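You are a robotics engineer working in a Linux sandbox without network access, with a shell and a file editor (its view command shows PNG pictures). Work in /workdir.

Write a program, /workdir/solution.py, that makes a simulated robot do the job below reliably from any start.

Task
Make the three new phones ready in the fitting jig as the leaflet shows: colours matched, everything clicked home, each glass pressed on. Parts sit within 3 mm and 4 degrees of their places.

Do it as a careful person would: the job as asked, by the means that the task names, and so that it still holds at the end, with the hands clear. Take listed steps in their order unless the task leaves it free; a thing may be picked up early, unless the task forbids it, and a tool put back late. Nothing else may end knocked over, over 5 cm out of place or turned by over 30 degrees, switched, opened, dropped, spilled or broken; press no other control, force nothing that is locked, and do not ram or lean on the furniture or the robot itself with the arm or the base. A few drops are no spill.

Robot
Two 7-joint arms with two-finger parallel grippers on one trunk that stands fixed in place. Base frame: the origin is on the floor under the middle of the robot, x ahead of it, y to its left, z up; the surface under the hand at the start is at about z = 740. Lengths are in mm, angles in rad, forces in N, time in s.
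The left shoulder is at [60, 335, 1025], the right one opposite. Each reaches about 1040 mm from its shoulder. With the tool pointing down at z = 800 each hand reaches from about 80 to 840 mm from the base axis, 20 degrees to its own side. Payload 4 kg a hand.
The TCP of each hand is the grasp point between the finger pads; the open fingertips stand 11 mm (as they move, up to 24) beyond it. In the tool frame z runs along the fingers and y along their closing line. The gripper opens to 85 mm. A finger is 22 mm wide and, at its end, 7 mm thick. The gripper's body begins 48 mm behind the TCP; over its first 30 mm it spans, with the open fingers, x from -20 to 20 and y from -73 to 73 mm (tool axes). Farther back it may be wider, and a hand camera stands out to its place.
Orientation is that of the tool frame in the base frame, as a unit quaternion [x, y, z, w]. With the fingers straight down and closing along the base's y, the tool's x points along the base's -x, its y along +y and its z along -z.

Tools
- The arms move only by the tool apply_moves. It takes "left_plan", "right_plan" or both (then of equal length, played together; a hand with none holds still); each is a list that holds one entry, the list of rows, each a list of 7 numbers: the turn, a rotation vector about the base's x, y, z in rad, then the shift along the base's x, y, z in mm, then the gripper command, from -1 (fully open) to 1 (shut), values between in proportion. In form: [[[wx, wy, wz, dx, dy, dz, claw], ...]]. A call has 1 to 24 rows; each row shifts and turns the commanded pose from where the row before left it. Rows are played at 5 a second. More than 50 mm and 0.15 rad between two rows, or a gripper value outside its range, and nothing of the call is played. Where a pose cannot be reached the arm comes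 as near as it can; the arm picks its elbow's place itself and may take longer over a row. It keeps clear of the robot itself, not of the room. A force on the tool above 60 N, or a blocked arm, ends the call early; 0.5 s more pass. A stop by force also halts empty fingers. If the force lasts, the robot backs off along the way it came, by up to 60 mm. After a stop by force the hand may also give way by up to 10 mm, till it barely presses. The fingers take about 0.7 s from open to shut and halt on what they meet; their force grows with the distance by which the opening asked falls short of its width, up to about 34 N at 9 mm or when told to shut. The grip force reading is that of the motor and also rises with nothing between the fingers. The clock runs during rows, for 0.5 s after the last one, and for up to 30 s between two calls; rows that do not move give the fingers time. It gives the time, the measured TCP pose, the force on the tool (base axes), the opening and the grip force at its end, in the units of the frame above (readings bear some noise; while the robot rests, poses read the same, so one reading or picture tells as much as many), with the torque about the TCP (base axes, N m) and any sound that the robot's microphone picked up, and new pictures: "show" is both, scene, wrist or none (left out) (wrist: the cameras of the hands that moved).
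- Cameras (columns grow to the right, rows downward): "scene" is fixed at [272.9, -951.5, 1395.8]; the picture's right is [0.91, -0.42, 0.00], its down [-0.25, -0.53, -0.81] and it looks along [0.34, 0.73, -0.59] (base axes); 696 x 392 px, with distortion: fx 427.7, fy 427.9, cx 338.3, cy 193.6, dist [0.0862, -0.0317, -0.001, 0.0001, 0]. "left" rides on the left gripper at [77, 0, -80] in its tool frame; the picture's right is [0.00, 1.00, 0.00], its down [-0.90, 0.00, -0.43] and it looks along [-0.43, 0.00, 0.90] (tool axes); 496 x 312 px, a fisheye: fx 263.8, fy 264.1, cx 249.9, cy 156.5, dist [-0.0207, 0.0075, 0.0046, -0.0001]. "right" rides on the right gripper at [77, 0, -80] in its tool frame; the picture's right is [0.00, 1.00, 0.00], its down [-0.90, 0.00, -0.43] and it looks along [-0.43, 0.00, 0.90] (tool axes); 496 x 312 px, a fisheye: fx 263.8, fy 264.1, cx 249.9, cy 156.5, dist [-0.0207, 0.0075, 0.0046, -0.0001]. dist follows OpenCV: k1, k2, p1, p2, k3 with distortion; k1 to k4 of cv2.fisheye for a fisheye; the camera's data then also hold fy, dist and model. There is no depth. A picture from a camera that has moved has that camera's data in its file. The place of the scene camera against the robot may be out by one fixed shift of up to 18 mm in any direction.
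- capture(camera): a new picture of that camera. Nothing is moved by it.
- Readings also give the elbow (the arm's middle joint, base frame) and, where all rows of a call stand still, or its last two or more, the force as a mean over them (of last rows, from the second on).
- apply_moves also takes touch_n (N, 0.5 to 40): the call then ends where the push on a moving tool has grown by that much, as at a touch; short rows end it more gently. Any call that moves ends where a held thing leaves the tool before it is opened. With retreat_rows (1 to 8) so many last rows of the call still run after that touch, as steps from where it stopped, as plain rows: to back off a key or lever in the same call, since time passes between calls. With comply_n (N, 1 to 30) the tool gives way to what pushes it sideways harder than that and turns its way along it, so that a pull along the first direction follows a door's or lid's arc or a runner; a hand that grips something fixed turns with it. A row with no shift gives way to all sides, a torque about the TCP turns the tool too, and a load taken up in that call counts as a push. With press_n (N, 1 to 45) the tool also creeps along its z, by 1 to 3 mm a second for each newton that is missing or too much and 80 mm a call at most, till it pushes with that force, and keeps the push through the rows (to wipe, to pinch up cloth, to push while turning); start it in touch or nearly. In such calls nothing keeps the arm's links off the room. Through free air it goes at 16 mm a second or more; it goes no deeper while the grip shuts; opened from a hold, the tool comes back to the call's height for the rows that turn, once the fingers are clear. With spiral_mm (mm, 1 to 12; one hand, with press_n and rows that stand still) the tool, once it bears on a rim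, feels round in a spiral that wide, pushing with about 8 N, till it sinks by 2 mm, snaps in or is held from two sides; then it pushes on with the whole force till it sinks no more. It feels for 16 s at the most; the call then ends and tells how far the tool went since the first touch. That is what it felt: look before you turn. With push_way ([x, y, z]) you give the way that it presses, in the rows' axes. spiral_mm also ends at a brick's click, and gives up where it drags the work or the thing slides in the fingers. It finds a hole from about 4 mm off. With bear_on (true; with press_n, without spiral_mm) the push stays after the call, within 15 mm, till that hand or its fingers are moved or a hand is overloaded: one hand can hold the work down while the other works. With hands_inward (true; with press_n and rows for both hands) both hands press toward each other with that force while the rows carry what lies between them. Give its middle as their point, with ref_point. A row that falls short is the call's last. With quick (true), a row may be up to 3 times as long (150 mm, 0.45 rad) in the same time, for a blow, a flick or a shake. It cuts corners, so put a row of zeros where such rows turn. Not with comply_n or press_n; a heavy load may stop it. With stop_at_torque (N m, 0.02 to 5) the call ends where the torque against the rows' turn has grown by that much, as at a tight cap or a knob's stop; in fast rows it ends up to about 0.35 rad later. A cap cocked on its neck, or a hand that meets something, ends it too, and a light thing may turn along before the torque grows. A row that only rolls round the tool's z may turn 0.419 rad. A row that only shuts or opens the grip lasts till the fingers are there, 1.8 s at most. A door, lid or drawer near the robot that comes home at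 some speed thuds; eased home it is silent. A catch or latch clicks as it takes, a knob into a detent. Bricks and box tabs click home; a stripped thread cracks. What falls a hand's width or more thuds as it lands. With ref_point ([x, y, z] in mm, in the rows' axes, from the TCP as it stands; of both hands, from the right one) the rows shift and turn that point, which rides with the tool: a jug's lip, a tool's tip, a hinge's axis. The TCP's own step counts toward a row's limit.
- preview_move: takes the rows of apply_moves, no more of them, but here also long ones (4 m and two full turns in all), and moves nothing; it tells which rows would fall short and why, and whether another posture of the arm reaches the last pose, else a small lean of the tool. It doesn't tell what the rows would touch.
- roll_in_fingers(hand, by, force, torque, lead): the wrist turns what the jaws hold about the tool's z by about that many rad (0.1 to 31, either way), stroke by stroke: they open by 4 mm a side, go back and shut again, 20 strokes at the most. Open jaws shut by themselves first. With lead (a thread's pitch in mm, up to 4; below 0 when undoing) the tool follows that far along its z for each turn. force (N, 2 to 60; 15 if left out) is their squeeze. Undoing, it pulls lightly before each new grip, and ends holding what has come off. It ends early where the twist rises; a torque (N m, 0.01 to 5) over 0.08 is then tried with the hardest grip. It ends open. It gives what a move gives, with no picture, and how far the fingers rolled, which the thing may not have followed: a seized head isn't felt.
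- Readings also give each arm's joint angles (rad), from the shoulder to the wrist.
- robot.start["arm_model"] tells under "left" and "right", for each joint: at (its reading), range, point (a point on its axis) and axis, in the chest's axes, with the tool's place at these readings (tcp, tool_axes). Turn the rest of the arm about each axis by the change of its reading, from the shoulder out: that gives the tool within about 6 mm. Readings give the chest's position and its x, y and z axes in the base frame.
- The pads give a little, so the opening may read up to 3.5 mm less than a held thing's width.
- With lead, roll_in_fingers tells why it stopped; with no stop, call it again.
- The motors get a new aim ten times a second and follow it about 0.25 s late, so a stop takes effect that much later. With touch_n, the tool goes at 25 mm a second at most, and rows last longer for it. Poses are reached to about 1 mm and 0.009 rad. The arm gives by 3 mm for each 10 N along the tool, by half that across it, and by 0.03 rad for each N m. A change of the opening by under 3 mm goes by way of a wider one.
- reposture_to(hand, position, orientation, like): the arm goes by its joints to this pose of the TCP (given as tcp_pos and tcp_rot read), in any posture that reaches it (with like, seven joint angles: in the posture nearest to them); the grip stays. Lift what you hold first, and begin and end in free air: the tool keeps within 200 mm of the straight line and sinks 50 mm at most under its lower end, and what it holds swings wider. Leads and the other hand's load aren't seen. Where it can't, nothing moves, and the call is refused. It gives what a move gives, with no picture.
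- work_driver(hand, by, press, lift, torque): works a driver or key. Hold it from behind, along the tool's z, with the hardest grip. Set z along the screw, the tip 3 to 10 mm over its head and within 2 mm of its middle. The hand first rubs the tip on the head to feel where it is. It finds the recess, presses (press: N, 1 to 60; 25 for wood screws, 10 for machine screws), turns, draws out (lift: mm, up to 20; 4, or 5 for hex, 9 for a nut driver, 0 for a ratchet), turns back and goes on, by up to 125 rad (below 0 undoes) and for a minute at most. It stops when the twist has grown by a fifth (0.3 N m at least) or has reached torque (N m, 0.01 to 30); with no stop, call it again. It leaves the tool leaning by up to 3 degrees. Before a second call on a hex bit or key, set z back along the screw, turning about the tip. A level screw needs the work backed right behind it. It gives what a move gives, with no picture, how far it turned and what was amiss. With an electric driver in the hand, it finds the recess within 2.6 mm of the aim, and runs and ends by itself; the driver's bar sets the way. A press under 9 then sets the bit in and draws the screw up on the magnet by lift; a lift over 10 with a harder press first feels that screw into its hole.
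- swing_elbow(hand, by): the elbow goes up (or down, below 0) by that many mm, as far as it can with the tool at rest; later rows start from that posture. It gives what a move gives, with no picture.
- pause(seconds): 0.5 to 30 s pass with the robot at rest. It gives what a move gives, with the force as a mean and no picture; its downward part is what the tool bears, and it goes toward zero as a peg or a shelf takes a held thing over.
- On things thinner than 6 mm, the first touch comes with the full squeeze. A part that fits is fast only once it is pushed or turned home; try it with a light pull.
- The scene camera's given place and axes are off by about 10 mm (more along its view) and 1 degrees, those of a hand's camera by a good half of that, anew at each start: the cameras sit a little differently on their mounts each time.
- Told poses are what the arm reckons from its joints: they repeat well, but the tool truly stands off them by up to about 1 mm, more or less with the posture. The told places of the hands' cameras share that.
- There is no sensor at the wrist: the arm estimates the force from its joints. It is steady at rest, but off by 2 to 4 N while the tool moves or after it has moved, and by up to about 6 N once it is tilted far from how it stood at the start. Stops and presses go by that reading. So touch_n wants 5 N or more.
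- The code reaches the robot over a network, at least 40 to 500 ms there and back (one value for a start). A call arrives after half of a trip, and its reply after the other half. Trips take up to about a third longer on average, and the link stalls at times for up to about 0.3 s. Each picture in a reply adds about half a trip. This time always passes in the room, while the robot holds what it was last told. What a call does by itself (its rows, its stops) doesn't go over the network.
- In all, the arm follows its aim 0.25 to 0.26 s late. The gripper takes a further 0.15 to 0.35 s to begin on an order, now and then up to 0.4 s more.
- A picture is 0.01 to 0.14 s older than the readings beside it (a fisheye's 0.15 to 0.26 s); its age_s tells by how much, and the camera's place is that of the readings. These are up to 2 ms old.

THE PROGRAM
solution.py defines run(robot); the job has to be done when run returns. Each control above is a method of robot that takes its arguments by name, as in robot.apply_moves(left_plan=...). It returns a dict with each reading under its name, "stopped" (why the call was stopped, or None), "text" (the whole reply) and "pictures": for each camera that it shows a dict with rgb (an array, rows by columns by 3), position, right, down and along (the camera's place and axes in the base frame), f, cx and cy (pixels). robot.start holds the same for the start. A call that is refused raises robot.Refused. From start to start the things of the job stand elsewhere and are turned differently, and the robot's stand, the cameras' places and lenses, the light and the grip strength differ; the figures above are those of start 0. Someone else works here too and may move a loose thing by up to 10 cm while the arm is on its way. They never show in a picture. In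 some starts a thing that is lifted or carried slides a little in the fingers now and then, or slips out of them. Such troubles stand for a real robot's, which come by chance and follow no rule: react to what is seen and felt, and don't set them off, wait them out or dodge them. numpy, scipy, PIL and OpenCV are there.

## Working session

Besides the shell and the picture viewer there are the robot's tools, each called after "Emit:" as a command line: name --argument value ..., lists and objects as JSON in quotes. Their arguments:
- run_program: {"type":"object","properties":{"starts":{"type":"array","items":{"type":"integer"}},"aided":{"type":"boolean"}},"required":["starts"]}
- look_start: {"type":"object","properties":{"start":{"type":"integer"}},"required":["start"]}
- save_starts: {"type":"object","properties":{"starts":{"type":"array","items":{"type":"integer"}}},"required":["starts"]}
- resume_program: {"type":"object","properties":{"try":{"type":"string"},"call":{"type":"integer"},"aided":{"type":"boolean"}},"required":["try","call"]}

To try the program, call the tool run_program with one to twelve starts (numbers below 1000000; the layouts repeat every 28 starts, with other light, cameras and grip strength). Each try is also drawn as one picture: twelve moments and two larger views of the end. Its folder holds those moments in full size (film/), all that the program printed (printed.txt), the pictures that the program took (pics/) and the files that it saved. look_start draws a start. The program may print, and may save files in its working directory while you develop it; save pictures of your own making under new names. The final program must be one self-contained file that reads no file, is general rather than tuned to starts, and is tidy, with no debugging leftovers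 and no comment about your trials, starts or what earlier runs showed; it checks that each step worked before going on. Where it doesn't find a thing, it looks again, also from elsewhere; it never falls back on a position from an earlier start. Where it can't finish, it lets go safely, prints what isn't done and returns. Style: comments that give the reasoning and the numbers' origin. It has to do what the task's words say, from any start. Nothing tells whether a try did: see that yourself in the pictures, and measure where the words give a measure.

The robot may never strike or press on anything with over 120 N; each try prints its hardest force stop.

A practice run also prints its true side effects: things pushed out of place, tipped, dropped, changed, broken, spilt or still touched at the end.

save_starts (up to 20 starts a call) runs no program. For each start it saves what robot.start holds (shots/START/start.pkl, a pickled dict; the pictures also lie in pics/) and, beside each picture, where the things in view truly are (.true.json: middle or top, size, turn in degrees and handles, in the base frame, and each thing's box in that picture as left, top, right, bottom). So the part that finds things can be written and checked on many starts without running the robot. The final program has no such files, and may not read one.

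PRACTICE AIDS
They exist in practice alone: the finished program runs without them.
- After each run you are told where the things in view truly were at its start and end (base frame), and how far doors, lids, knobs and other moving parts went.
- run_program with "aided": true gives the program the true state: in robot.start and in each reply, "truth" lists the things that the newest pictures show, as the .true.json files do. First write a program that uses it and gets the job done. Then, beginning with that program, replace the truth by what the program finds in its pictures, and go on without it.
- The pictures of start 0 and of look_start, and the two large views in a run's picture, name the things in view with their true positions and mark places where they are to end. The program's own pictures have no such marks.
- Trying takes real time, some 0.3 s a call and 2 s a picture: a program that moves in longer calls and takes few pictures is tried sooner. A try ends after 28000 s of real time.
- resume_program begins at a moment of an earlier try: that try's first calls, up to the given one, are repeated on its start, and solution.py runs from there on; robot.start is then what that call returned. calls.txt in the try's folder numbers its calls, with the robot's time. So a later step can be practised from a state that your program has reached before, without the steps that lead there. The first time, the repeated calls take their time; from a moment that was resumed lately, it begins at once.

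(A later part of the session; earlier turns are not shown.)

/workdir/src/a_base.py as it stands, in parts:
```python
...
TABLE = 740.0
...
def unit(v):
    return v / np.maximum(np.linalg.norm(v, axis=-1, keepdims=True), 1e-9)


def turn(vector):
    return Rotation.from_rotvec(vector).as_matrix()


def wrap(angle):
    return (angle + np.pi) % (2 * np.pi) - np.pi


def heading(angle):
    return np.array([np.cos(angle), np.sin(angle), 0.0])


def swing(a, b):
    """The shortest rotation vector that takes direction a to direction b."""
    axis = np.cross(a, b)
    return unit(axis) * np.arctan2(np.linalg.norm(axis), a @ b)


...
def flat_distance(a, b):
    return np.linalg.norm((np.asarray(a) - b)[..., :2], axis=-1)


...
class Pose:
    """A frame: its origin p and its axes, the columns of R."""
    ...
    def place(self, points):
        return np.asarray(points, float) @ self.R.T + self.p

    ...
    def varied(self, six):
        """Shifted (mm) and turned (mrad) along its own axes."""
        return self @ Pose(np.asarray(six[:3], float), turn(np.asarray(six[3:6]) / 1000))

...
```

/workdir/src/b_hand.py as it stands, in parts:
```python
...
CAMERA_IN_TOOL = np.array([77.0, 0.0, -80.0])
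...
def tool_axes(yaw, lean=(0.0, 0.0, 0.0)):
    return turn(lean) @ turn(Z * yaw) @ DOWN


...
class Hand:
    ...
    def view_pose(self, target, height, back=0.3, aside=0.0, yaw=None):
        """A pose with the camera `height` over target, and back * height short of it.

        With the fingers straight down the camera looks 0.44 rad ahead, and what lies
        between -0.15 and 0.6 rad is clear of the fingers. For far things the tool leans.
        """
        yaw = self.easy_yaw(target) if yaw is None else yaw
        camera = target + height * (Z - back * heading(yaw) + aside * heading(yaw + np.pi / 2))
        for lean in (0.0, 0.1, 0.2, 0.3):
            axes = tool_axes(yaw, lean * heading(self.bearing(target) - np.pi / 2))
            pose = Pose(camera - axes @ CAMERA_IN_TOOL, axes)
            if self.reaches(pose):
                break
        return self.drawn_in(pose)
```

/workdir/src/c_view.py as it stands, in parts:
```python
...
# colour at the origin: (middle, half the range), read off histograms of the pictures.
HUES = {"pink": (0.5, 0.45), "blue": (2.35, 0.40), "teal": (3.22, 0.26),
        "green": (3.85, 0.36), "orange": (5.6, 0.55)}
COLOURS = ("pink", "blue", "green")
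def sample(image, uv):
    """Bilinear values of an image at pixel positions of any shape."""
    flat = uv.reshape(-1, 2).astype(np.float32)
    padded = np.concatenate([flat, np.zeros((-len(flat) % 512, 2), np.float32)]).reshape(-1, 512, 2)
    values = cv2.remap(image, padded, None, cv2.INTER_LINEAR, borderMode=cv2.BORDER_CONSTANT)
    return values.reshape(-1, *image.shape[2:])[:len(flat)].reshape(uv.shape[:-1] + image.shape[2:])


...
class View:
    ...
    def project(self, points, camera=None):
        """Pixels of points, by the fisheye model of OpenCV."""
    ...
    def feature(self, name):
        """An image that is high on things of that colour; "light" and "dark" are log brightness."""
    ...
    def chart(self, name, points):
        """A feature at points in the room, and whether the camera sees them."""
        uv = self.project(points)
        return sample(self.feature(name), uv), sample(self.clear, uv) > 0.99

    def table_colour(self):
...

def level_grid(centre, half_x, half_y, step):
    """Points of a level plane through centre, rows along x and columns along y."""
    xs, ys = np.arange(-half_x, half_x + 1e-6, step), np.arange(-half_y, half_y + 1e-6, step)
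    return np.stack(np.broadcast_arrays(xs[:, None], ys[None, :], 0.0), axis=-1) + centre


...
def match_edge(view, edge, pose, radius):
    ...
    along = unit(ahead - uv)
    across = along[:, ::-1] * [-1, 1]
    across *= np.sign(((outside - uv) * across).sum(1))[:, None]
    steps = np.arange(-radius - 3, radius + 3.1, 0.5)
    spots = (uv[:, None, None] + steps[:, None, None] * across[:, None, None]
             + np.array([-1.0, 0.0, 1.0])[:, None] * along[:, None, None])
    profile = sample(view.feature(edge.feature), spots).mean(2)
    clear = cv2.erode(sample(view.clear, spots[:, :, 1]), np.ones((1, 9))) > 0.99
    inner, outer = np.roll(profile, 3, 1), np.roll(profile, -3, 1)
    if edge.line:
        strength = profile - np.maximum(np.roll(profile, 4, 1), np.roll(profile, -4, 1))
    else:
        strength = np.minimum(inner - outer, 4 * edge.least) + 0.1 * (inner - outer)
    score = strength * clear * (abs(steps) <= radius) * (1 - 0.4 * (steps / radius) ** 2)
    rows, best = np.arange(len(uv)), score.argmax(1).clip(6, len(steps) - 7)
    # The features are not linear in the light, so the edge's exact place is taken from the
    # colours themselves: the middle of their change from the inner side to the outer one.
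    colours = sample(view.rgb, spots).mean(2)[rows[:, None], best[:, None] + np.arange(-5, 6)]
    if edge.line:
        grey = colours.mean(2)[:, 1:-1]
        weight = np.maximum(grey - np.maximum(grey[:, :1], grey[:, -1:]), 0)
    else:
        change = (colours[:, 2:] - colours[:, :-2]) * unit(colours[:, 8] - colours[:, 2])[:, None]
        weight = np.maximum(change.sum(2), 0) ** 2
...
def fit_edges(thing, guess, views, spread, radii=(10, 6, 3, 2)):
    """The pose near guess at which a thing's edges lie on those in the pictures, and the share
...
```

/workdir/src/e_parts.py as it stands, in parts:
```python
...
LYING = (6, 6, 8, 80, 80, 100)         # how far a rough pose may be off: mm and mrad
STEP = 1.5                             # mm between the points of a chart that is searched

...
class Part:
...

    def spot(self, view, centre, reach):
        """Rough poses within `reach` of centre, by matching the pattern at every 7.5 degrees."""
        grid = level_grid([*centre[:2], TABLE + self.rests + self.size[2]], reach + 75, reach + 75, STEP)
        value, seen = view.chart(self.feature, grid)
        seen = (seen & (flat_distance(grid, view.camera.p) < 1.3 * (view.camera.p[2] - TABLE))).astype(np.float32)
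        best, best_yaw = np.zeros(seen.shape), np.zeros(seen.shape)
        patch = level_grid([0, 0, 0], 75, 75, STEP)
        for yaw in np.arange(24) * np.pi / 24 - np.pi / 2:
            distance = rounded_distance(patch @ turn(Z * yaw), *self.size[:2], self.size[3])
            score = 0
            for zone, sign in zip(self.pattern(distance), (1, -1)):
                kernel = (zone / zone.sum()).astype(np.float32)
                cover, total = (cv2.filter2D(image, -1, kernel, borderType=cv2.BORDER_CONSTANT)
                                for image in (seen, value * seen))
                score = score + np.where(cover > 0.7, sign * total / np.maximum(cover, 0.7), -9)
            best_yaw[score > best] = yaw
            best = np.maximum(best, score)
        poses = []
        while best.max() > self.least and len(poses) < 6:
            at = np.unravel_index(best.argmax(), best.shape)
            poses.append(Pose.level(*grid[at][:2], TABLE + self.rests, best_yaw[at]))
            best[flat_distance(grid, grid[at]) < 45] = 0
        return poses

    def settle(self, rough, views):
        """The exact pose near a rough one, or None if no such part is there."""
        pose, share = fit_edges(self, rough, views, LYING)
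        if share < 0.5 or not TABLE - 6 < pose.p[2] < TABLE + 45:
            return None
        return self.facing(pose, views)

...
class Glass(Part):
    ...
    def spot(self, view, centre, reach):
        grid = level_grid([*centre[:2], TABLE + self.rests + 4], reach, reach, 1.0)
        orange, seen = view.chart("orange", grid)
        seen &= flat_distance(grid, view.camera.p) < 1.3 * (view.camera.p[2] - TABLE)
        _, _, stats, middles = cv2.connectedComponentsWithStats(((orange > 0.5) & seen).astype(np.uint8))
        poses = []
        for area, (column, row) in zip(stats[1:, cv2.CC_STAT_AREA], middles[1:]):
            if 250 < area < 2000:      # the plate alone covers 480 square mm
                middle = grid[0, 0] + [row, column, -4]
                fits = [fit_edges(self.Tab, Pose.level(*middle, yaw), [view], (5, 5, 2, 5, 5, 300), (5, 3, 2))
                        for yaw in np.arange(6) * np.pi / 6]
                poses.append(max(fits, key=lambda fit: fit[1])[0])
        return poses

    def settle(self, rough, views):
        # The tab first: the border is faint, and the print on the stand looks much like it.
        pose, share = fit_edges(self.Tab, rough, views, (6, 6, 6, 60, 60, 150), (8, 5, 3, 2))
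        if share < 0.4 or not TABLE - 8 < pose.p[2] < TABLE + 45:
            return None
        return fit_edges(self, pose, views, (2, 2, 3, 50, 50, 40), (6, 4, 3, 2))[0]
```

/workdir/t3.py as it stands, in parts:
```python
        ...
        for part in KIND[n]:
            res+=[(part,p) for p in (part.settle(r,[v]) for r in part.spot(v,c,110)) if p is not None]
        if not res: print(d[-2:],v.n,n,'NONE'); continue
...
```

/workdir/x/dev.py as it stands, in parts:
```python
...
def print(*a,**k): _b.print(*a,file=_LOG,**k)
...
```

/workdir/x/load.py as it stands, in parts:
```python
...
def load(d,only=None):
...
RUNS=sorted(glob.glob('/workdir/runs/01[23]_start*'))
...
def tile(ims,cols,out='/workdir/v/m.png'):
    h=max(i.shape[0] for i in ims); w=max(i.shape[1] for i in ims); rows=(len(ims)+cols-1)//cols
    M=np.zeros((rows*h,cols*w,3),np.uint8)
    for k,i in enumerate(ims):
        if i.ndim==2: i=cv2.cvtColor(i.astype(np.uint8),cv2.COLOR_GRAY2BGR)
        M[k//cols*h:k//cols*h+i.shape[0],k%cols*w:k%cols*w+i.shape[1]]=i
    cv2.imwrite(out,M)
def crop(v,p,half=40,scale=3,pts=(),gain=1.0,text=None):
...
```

View /workdir/v/m.png

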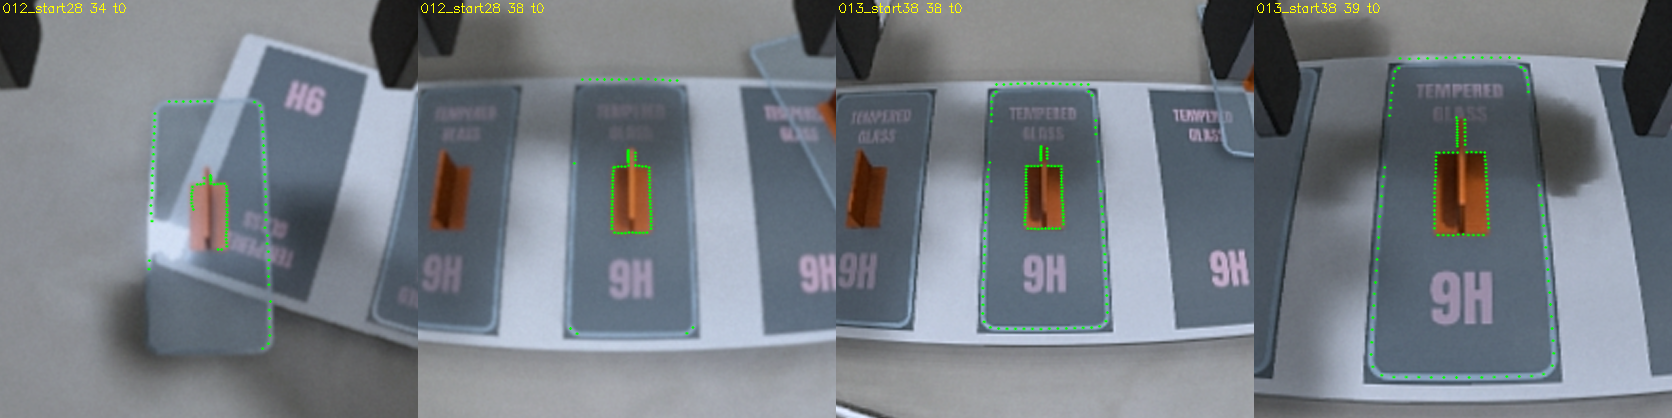

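```bash
cd /workdir; python3 - <<'E'
s=open('src/c_view.py').read()
s=s.replace('"orange": (5.6, 0.55)','"orange": (5.7, 0.62)').replace('"pink": (0.5, 0.45)','"pink": (0.55, 0.45)')
s=s.replace('''    inner, outer = np.roll(profile, 3, 1), np.roll(profile, -3, 1)
    if edge.line:
        strength = profile - np.maximum(np.roll(profile, 4, 1), np.roll(profile, -4, 1))
    else:
        strength = np.minimum(inner - outer, 4 * edge.least) + 0.1 * (inner - outer)
''','''    if edge.line:
        rise = profile - np.maximum(np.roll(profile, 4, 1), np.roll(profile, -4, 1))
    else:
        rise = np.roll(profile, 3, 1) - np.roll(profile, -3, 1)
    # Of two clear edges the nearer one wins, not the stronger one.
    strength = np.minimum(rise, 2.5 * edge.least) + 0.2 * edge.least * np.tanh(rise / (5 * edge.least))
''')
open('src/c_view.py','w').write(s)
E
python3 t3.py 2>&1 | cut -c1-120
cat > t6.py <<'E'
exec(open('x/load.py').read())
ims=[]
for d in RUNS:
    H,V=load(d)
    for v in V:
        if isinstance(v.tag,tuple) and v.tag[0]=='button' and v.tag[2] in (0,2):
            c=np.array(v.tag[1]); t=min([t for t in v.truth if t['name']=='strap button'],key=lambda t:np.linalg.norm(np.array(t['centre'])-c))
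            ims.append(crop(v,t['centre'],32,2.2,text=f"{d[-2:]}/{v.n} t{t['tilt']}"))
tile(ims,11)
E
python3 t6.py
```

```text
28 28 compact case 0 [ 0.4 -0.3 -2.1 -0.4  2.4] [ 0.2 -0.2 -1.2 -0.4  2.1] 0.95 
28 38 screen glass 0 [-1.6 -1.6  1.1  0.2  5.5] [-1.1 -1.3  0.7 -0.1  2.7] 0.6 
28 40 screen glass 0 [-0.7 -1.6  0.5 -0.3  5.1] [-0.5 -1.3  1.3 -0.4  2.7] 0.62 
29 28 compact case 0 [ 1.3  0.4 -2.1 -0.3  0.2] [ 66.3 -40.6  -2.1  17.7   0.5] 0.5 moved
29 36 front bumper 0 [ 0.8 -0.5 -0.   0.1  1.4] [ 0.6 -0.2  0.4  0.2  5. ] 0.85 
29 38 screen glass 0 [ 0.3 -0.8  0.3 -0.7  4.5] [-0.3 -0.8 -0.4 -0.2  2.3] 0.66 
29 40 screen glass 0 [-0.4 -0.2  0.5 -0.4  3.6] [-0.2 -0.8 -0.5 -0.5  2.9] 0.73 
32 28 compact case 0 [-0.7  0.4 -2.9 -0.3  1. ] [-0.8  0.3 -1.7 -0.3  0.7] 0.97 
32 38 screen glass 0 [-0.7  0.5  0.5  0.1  3.5] [-0.7  0.5  0.8  0.1  2.5] 0.81 
32 40 screen glass 0 [-1.   0.2  0.6  0.2  3.2] [-0.9  0.4  0.7  0.1  2.3] 0.84 
34 24 compact case 0 [-1.7 -0.8 -1.4 -0.1  2.1] [-55.7 -50.7  -1.5  -0.1   1.6] 0.5 moved
34 38 screen glass 0 [-0.9  1.   2.7 -0.4  4.6] [-0.5  1.   0.8 -0.3  2.8] 0.74 
34 40 screen glass 0 [-0.9  0.8  0.9 -0.4  4.5] [-0.6  0.9  1.1 -0.3  2.8] 0.77 
36 24 compact case 0 [ 0.8  0.2 -0.6 -0.3  2. ] [ 0.8  0.3  0.5 -0.   2.7] 0.99 
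36 26 compact phone 0 [-2.9  3.4 15.2 -1.3  9.6] [nan nan nan nan nan] 0.46 
36 38 screen glass 5 [ 0.4 -1.1 -2.4  0.4 -0.1] [ 0.6 -0.6 -3.1  0.6 -0.5] 0.63 
36 40 front bumper 0 [ 0.4 -0.  -0.4  0.5  3.4] [ 0.2  0.1 -0.3  0.4  3.8] 0.87 
38 38 screen glass 0 [0.5 0.7 0.7 0.3 3.9] [0.6 0.7 0.7 0.3 2.6] 0.8 
38 40 screen glass 0 [-0.5  0.4  0.7  0.4  4.1] [-0.2  0.4  0.6  0.2  2.6] 0.8 
43 32 compact case 0 [ 0.7  0.5 -2.7 -0.1  0.7] [ 0.3  0.5 -1.9  0.   1. ] 0.99 
45 28 compact case 0 [ 0.7 -0.6 -2.8  0.5  1.2] [ 1.  -0.6 -1.9  0.5  0.3] 0.99 
45 46 screen glass 0 [-1.3 -0.9  1.   0.4  4.5] [-0.9 -0.8  0.7  0.6  3. ] 0.75 
45 48 screen glass 0 [-1.3 -0.7  1.1  0.5  4.2] [-0.8 -0.5  1.2  0.4  2.8] 0.81 
46 26 compact phone 0 [-4.6  2.2 15.2 -0.8  9. ] [-3.8  2.1 11.  -1.2  7.6] 0.63 
46 28 compact case 0 [ 0.9  0.4 -3.2  0.3  1. ] [ 0.2  0.3 -1.3  0.5  1.8] 0.92 
46 46 screen glass 0 [ 0.1 -0.5 -0.2 -0.6  5. ] [ 0.  -0.5  0.8 -0.1  2.7] 0.64 
47 26 compact phone 0 [-4.1  2.3 14.3 -0.2  8.6] [-3.1  2.1 10.5 -0.6  7.1] 0.64 
47 28 compact case 0 [ 1.9  0.4 -2.6  0.5  1. ] [ 1.1  0.5 -1.8  0.6  0.5] 0.9 
47 38 screen glass 11 [ 0.9 -0.4 -2.3 -0.3 -1. ] [ 0.9 -0.4 -1.2 -0.2 -0.8] 0.55 
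47 42 screen glass 0 [ 0.1 -0.3  1.  -0.7  4.3] [-0.  -0.  -0.  -0.6  2.7] 0.82 
compact case 22 
 [ 0.72  0.12 -2.12  0.09  1.1   0.49  0.02 -1.1   0.07  1.17  0.97  1.58] 
 [0.83 0.48 1.01 0.41 0.65 0.84 0.52 0.97 0.45 0.64 0.03 0.03]
compact phone 11 
 [-0.23 -0.23 -0.06 -0.1   0.64 -0.24 -0.19  0.09  0.07  0.59  0.96  0.73] 
 [1.54 1.11 0.54 0.62 0.51 0.96 0.81 0.41 0.4  0.27 0.04 0.01]
screen glass 33 
 [-0.19 -0.27  0.29  0.01  0.79 -0.31 -0.13 -0.01 -0.08  0.88  0.75  0.41] 
 [0.84 0.94 1.04 0.51 2.71 0.66 0.71 0.88 0.33 2.04 0.09 0.04]
front bumper 11 
 [-0.16 -0.2  -0.25  0.14  1.36 -0.3  -0.24 -0.31  0.21  0.46  0.87  0.83] 
 [0.88 0.51 0.31 0.31 1.45 0.79 0.52 0.28 0.29 0.43 0.02 0.01]
```

View /workdir/v/m.png

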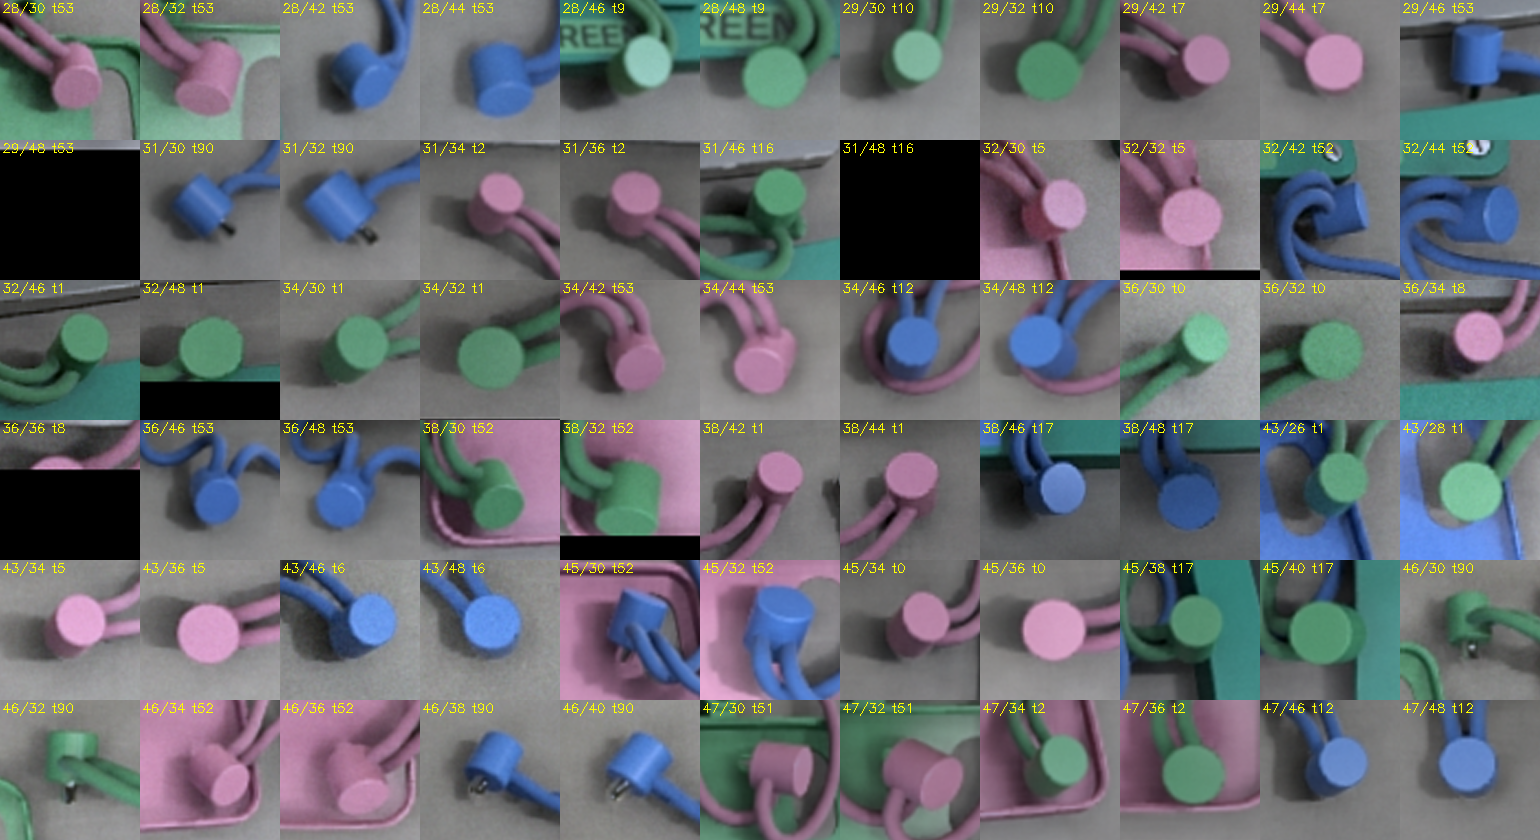

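```bash
cd /workdir; python3 - <<'E'
s=open('src/c_view.py').read()
s=s.replace('''        rise = profile - np.maximum(np.roll(profile, 4, 1), np.roll(profile, -4, 1))
    else:
        rise = np.roll(profile, 3, 1) - np.roll(profile, -3, 1)
    # Of two clear edges the nearer one wins, not the stronger one.
    strength = np.minimum(rise, 2.5 * edge.least) + 0.2 * edge.least * np.tanh(rise / (5 * edge.least))
''','''        # Of two clear lines the nearer one wins, not the brighter one.
        rise = profile - np.maximum(np.roll(profile, 4, 1), np.roll(profile, -4, 1))
        strength = np.minimum(rise, 2.5 * edge.least) + 0.2 * edge.least * np.tanh(5 * rise)
    else:
        rise = np.roll(profile, 3, 1) - np.roll(profile, -3, 1)
        strength = np.minimum(rise, 4 * edge.least) + 0.1 * rise
''')
s=s.replace('''        """A feature at points in the room, and whether the camera sees them."""
        uv = self.project(points)
        return sample(self.feature(name), uv), sample(self.clear, uv) > 0.99
''','''        """A feature at points in the room, and whether the camera has a fair view of them."""
        uv, eye = self.project(points), self.camera.p
        steep = flat_distance(points, eye) < 1.6 * (eye[2] - points[..., 2])
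        return sample(self.feature(name), uv), steep & (sample(self.clear, uv) > 0.99)
''')
s=s.replace('''def level_grid(''','''class Survey:
    """Several pictures as one: each point is taken from the nearest camera that sees it."""

    def __init__(self, views):
        self.views = views

    def chart(self, name, points):
        values, seen = map(np.array, zip(*(view.chart(name, points) for view in self.views)))
        distances = np.array([np.linalg.norm(points - view.camera.p, axis=-1) for view in self.views])
        nearest = np.where(seen, distances, np.inf).argmin(0)
        return np.take_along_axis(values, nearest[None], 0)[0], seen.any(0)


def level_grid(''')
open('src/c_view.py','w').write(s)
s=open('src/e_parts.py').read()
s=s.replace('''        seen = (seen & (flat_distance(grid, view.camera.p) < 1.3 * (view.camera.p[2] - TABLE))).astype(np.float32)
''','''        seen = seen.astype(np.float32)
''').replace('''        seen &= flat_distance(grid, view.camera.p) < 1.3 * (view.camera.p[2] - TABLE)
''','')
s=s.replace('STEP = 1.5  ','STEP = 2.0  ')
s=s.replace('''    def spot(self, view, centre, reach):
        """Rough poses within `reach` of centre, by matching the pattern at every 7.5 degrees."""
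        grid = level_grid([*centre[:2], TABLE + self.rests + self.size[2]], reach + 75, reach + 75, STEP)
        value, seen = view.chart(self.feature, grid)''','''    def spot(self, source, centre, reach):
        """Rough poses, the likeliest first, from matching the pattern at every 7.5 degrees."""
        grid = level_grid([*centre[:2], TABLE + self.rests + self.size[2]], *np.add(reach, 76), STEP)
        value, seen = source.chart(self.feature, grid)''').replace('level_grid([0, 0, 0], 75, 75, STEP)','level_grid([0, 0, 0], 76, 76, STEP)')
a=s.index('    def spot(self, view, centre, reach):'); b=s.index('    def settle(self, rough, views):\n        # The tab')
s=s[:a]+'''    def spot(self, source, centre, reach):
        grid = level_grid([*centre[:2], TABLE + self.rests + 4], *reach, 1.0)
        orange, seen = source.chart("orange", grid)
        _, _, stats, middles = cv2.connectedComponentsWithStats(((orange > 0.5) & seen).astype(np.uint8))
        return [Pose.level(*(grid[0, 0] + [row, column, -4]))
                for area, (column, row) in zip(stats[1:, cv2.CC_STAT_AREA], middles[1:])
                if 200 < area < 2000]  # the plate alone covers 480 square mm

'''+s[b:]
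s=s.replace('''        pose, share = fit_edges(self.Tab, rough, views, (6, 6, 6, 60, 60, 150), (8, 5, 3, 2))
''','''        starts = [rough.varied([0, 0, 0, 0, 0, 1000 * k * np.pi / 6]) for k in range(6)]
        pose, share = max((fit_edges(self.Tab, start, views, (6, 6, 4, 30, 30, 300), (8, 5, 3, 2))
                           for start in starts), key=lambda fit: fit[1])
''')
open('src/e_parts.py','w').write(s)
s=open('src/b_hand.py').read()
s=s.replace('''        camera = target + height * (Z - back * heading(yaw) + aside * heading(yaw + np.pi / 2))
        for lean in (0.0, 0.1, 0.2, 0.3):
            axes = tool_axes(yaw, lean * heading(self.bearing(target) - np.pi / 2))
            pose = Pose(camera - axes @ CAMERA_IN_TOOL, axes)
''','''        outward = heading(self.bearing(target))
        for lean in (0.0, 0.08, 0.16, 0.24):
            camera = target + height * (Z - back * heading(yaw) + aside * heading(yaw + np.pi / 2) - lean * outward)
            axes = tool_axes(yaw, lean * np.cross(outward, Z))
            pose = Pose(camera - axes @ CAMERA_IN_TOOL, axes)
''')
open('src/b_hand.py','w').write(s)
E
cat > src/f_buttons.py <<'E'
# ---------------------------------------------------------------- the strap buttons
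# A button is a cylinder, 14 wide and 14 high, on a pin 6 long; its strap, a loop of 4 mm
# cord, leaves it 10 under the top. Its frame lies in the cylinder's middle, with z toward
# the top and x toward the strap.

BUTTON_RADIUS, BUTTON_HALF, PIN = 7.0, 7.0, 6.0
BEARINGS = 12                          # directions that edges are sorted into


def edge_maps(view):
    """For each direction, how clearly an edge across it runs through each pixel (0 to 1).

    Any change of colour or shade counts, as a button may lie in a case of its own colour.
    """
    log = cv2.GaussianBlur(np.log(view.rgb), (0, 0), 0.7)
    du, dv = (cv2.Sobel(log, -1, *order, ksize=3) / 8 for order in ((1, 0), (0, 1)))
    angles = np.arange(BEARINGS) * np.pi / BEARINGS
    across = np.array([np.linalg.norm(np.cos(a) * du + np.sin(a) * dv, axis=2) for a in angles], np.float32)
    strongest = across.max(0)
    grain = 2.5 * np.median(strongest[view.clear > 0]) + 0.01
    scale = cv2.dilate(strongest, np.ones((3, 3))) + grain
    return np.maximum(across - 0.7 * np.roll(across, BEARINGS // 2, 0), 0) / scale


class ButtonView:
    """Scores guesses of a button's pose against one picture."""

    def __init__(self, view, colour):
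        self.view, self.colour = view, view.feature(colour)
        self.edges = np.concatenate(edge_maps(view))    # stacked, so that one look-up serves all
        self.depth = cv2.distanceTransform((cv2.blur(self.colour, (3, 3)) > 0.3).astype(np.uint8), cv2.DIST_L2, 3)

    def lens(self, centres):
        """Pixels of the centres, pixels per mm round them, and unit vectors to the camera."""
        uv = self.view.project(centres[:, None] + np.vstack([np.zeros(3), np.eye(3)]))
        return uv[:, 0], uv[:, 1:] - uv[:, :1], unit(self.view.camera.p - centres)

    def edge_at(self, uv, tangent):
        bearing = np.round((np.arctan2(tangent[..., 1], tangent[..., 0]) / np.pi + 0.5) * BEARINGS) % BEARINGS
        rows = len(self.colour)
        return sample(self.edges, np.stack([uv[..., 0], uv[..., 1].clip(0, rows - 1) + rows * bearing], -1))

    def blob(self, centres):
        """Whether the picture shows each centre, and how well it is ringed by edges; -1 where
        the colour doesn't fill a disc round it, as on a bare cord."""
        uv, slopes, _ = self.lens(centres)
        scale = np.linalg.norm(slopes, axis=(1, 2)) / np.sqrt(2)
        angles = np.arange(16) * np.pi / 8
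        ring = np.stack([np.cos(angles), np.sin(angles)], 1)
        ringed = np.max([self.edge_at(uv[:, None] + radius * scale[:, None, None] * ring, ring[:, ::-1] * [-1, 1])
                         for radius in (7.0, 8.0, 9.0, 10.0)], 0).mean(1)
        return sample(self.view.clear, uv) > 0.99, np.where(sample(self.depth, uv) > 3.2 * scale, ringed, -1)

    def score(self, centres, axes):
        """How much of each cylinder's outline and rim is seen, less what speaks against it."""
        uv, slopes, to_eye = self.lens(centres)
        facing = (axes * to_eye).sum(1, keepdims=True)
        near = axes * np.where(facing < 0, -1, 1)       # toward the end whose face is seen
        side = unit(np.cross(near, to_eye) + 1e-6)
        front = np.cross(side, near)
        a, s, f = (np.einsum("ni,nij->nj", vector, slopes)[:, None] for vector in (near, side, front))
        uv = uv[:, None]

        def rim(angles, end, radius=BUTTON_RADIUS):
            cos, sin = np.cos(angles)[:, None], np.sin(angles)[:, None]
            return uv + end * a + radius * (cos * f + sin * s), cos * s - sin * f

        steps = np.linspace(-5, 5, 5)[:, None]
        parts = [rim((np.arange(20) + 0.5) * np.pi / 10, BUTTON_HALF),
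                 rim((np.arange(10) - 4.5) * np.pi / 10, -BUTTON_HALF),
                 *((uv + steps * a + way * BUTTON_RADIUS * s, a + 0 * steps) for way in (1, -1))]
        points, tangents = (np.concatenate(column, 1) for column in zip(*parts))
        # Each point counts by the length of edge that it stands for.
        lengths = np.linalg.norm(tangents, axis=2) * np.r_[[np.pi / 10] * 30, [2.5 / BUTTON_RADIUS] * 10] \
            * np.r_[[1.0] * 30, [BUTTON_RADIUS] * 10]
        weights = lengths * (sample(self.view.clear, points) > 0.99)
        outline = (self.edge_at(points, tangents) * weights).sum(1) / np.maximum(weights.sum(1), 0.7 * lengths.sum(1))
        ring = np.arange(8) * np.pi / 4
        inside = np.concatenate([rim(ring, end, 5.0)[0] for end in (5.5, -5.5)], 1)
        foreign = ((1 - sample(self.colour, inside)) * sample(self.view.clear, inside)).mean(1)
        return outline - 0.5 * foreign


def axes_to_try():
    """Directions about 17 degrees apart, from upright to level."""
    return np.array([np.cos(tilt) * Z + np.sin(tilt) * heading(2 * np.pi * k / count)
                     for tilt, count in zip(np.linspace(0, np.pi / 2, 6), (1, 6, 12, 17, 20, 21))
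                     for k in range(count)])


def polish_button(scorers, centre, axis):
    """Climb to the best score in ever smaller steps. Gives score, centre and axis."""
    moves = np.array(list(product((0, -1, 1), repeat=5)), float)
    for step in (1.0, 1.0, 0.6, 0.6, 0.35, 0.35, 0.2):
        first = unit(np.cross(axis, X + 0.3 * Y + 0.1 * Z))
        centres = centre + step * moves[:, :3]
        axes = unit(axis + 0.13 * step * moves[:, 3:] @ np.array([first, np.cross(axis, first)]))
        scores = np.mean([scorer.score(centres, axes) for scorer in scorers], 0)
        centre, axis = centres[scores.argmax()], axes[scores.argmax()]
    return scores.max(), centre, axis


def button_frame(views, colour, centre, axis):
    """Tell the top from the pin's end, and find the side on which the strap leaves."""
    axis = axis * (1 if axis[2] >= 0 else -1)
    frame = Pose(centre, turn(swing(Z, axis)))
    ring = np.array([heading(a) for a in np.arange(24) * np.pi / 12])

    def least(feature, points):
        """What all pictures agree on; in some, the button itself hides a point."""
        values, seen = map(np.array, zip(*(view.chart(feature, frame.place(points)) for view in views)))
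        return np.where(seen.any(0), np.where(seen, values, np.inf).min(0), 0)

    def cord(end):
        along = np.mean([least(colour, radius * ring + 3.5 * end * Z) for radius in (9.5, 11.0, 13.0)], 0)
        return np.convolve(np.tile(along, 3), np.hanning(7) / 3, "same")[24:48]

    def pin(end):
        stem = np.array([end * (BUTTON_HALF + t) * Z for t in (2.0, 3.0, 4.0, 5.0)])
        beside = 4.5 * frame.R.T @ unit(np.cross(axis, Z + 0.01 * X))
        dark = np.array([[view.chart("dark", frame.place(stem + way * beside))[0].mean() for way in (0, 1, -1)]
                         for view in views])
        return np.mean(dark[:, 0] - dark[:, 1:].max(1))

    # A button that isn't lying flat stands on its pin, unless the pin shows on top.
    upside_down = pin(1) > 0.25 if frame.tilt < 1.2 else pin(1) + cord(1).max() > pin(-1) + cord(-1).max()
    strap = frame.R @ ring[cord(1 if upside_down else -1).argmax()]
    axis = -axis if upside_down else axis
    return Pose(centre, np.column_stack([strap, np.cross(axis, strap), axis]))


def find_button(views, colour, near, reach):
    """The pose of the button of that colour within `reach` of a point, and its score."""
    scorers = [ButtonView(view, colour) for view in views]
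    level = level_grid([*near[:2], 0], reach, reach, 1.5).reshape(-1, 3)
    centres = np.concatenate([level + z * Z for z in np.arange(TABLE + 7, TABLE + 42, 2.0)])
    # Cheap tests first: the colour in every picture, then edges all round.
    coloured = [np.where(seen, value > 0.3, -1) for value, seen in (view.chart(colour, centres) for view in views)]
    centres = centres[(np.equal(coloured, 0).sum(0) == 0) & (np.equal(coloured, 1).sum(0) >= 2)]
    if len(centres) == 0:
        return None, 0.0
    seen, ringed = map(np.array, zip(*(scorer.blob(centres) for scorer in scorers)))
    centres = centres[np.argsort(-(ringed * seen).sum(0))[:500]]
    axes = axes_to_try()
    pairs = np.repeat(centres, len(axes), 0), np.tile(axes, (len(centres), 1))
    scores = np.mean([scorer.score(*pairs) for scorer in scorers], 0)
    tries = []
    for _ in range(6):
        best = scores.argmax()
        tries.append(polish_button(scorers, pairs[0][best], pairs[1][best]))
        alike = (np.linalg.norm(pairs[0] - pairs[0][best], axis=1) < 5) & (abs(pairs[1] @ pairs[1][best]) > 0.85)
        scores[alike] = -9
    score, centre, axis = max(tries, key=lambda found: found[0])
    return button_frame(views, colour, centre, axis), score


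E
sed -i 's/part.spot(v,c,110)/part.spot(v,c,(110,110))/' t3.py
cat > t7.py <<'E'
exec(open('x/load.py').read())
ims=[]
def bpts(P):
    a=np.arange(24)*np.pi/12; r=np.stack([np.cos(a),np.sin(a),0*a],1)*7
    return [(P.place(r+7*Z),(0,255,255)),(P.place(r[::2]-7*Z),(0,0,255)),(P.place([[0,0,-13],[0,0,-10]]),(255,255,255)),(P.place([[9,0,-3],[11,0,-3],[13,0,-3]]),(0,0,0))]
for d in RUNS:
    H,V=load(d)
    for i,v in enumerate(V):
        if isinstance(v.tag,tuple) and v.tag[0]=='button' and v.tag[2]==0:
            c=np.array(v.tag[1]); t=min([t for t in v.truth if t['name']=='strap button'],key=lambda t:np.linalg.norm(np.array(t['centre'])-c))
            W=[V[i],V[i+1],V[i+2] if V[i+2].chart('pink',c[None]-10*X)[1][0] else V[i+3]]
            col=max(COLOURS,key=lambda k:min(w.chart(k,c[None]+[0,0,2])[0][0] for w in W))
            t0=time.time(); P,s=find_button(W,col,c,60); t1=time.time()-t0
            others=[round(find_button(W,k,c,60)[1],2) for k in COLOURS if k!=col] if len(sys.argv)>1 else ''
            e=P.place([0,0,-3])-t['centre']; 
            sy=np.degrees(wrap(P.yaw-np.radians(t['yaw']+90)))
            print(d[-2:],v.n,col,'s %.2f'%s,e,'tilt',t['tilt'],'%.0f'%np.degrees(P.tilt),'strap %.0f'%sy,'%.1fs'%t1,others)
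            ims.append(crop(v,t['centre'],30,2.3,bpts(P),text=f"{d[-2:]}/{v.n} {s:.2f}"))
tile(ims,11)
E
python3 t7.py 1
```

```text
28 30 pink s 0.44 [-0.1 -0.2 -0.1] tilt 53 50 strap 18 3.5s [0.0, np.float64(0.32)]
28 42 blue s 0.42 [-0.1 -1.4  0.7] tilt 53 50 strap 9 1.7s [0.0, 0.0]Traceback (most recent call last):
  File "/workdir/t7.py", line 15, in <module>
    e=P.place([0,0,-3])-t['centre'];
      ^^^^^^^
AttributeError: 'NoneType' object has no attribute 'place'
```

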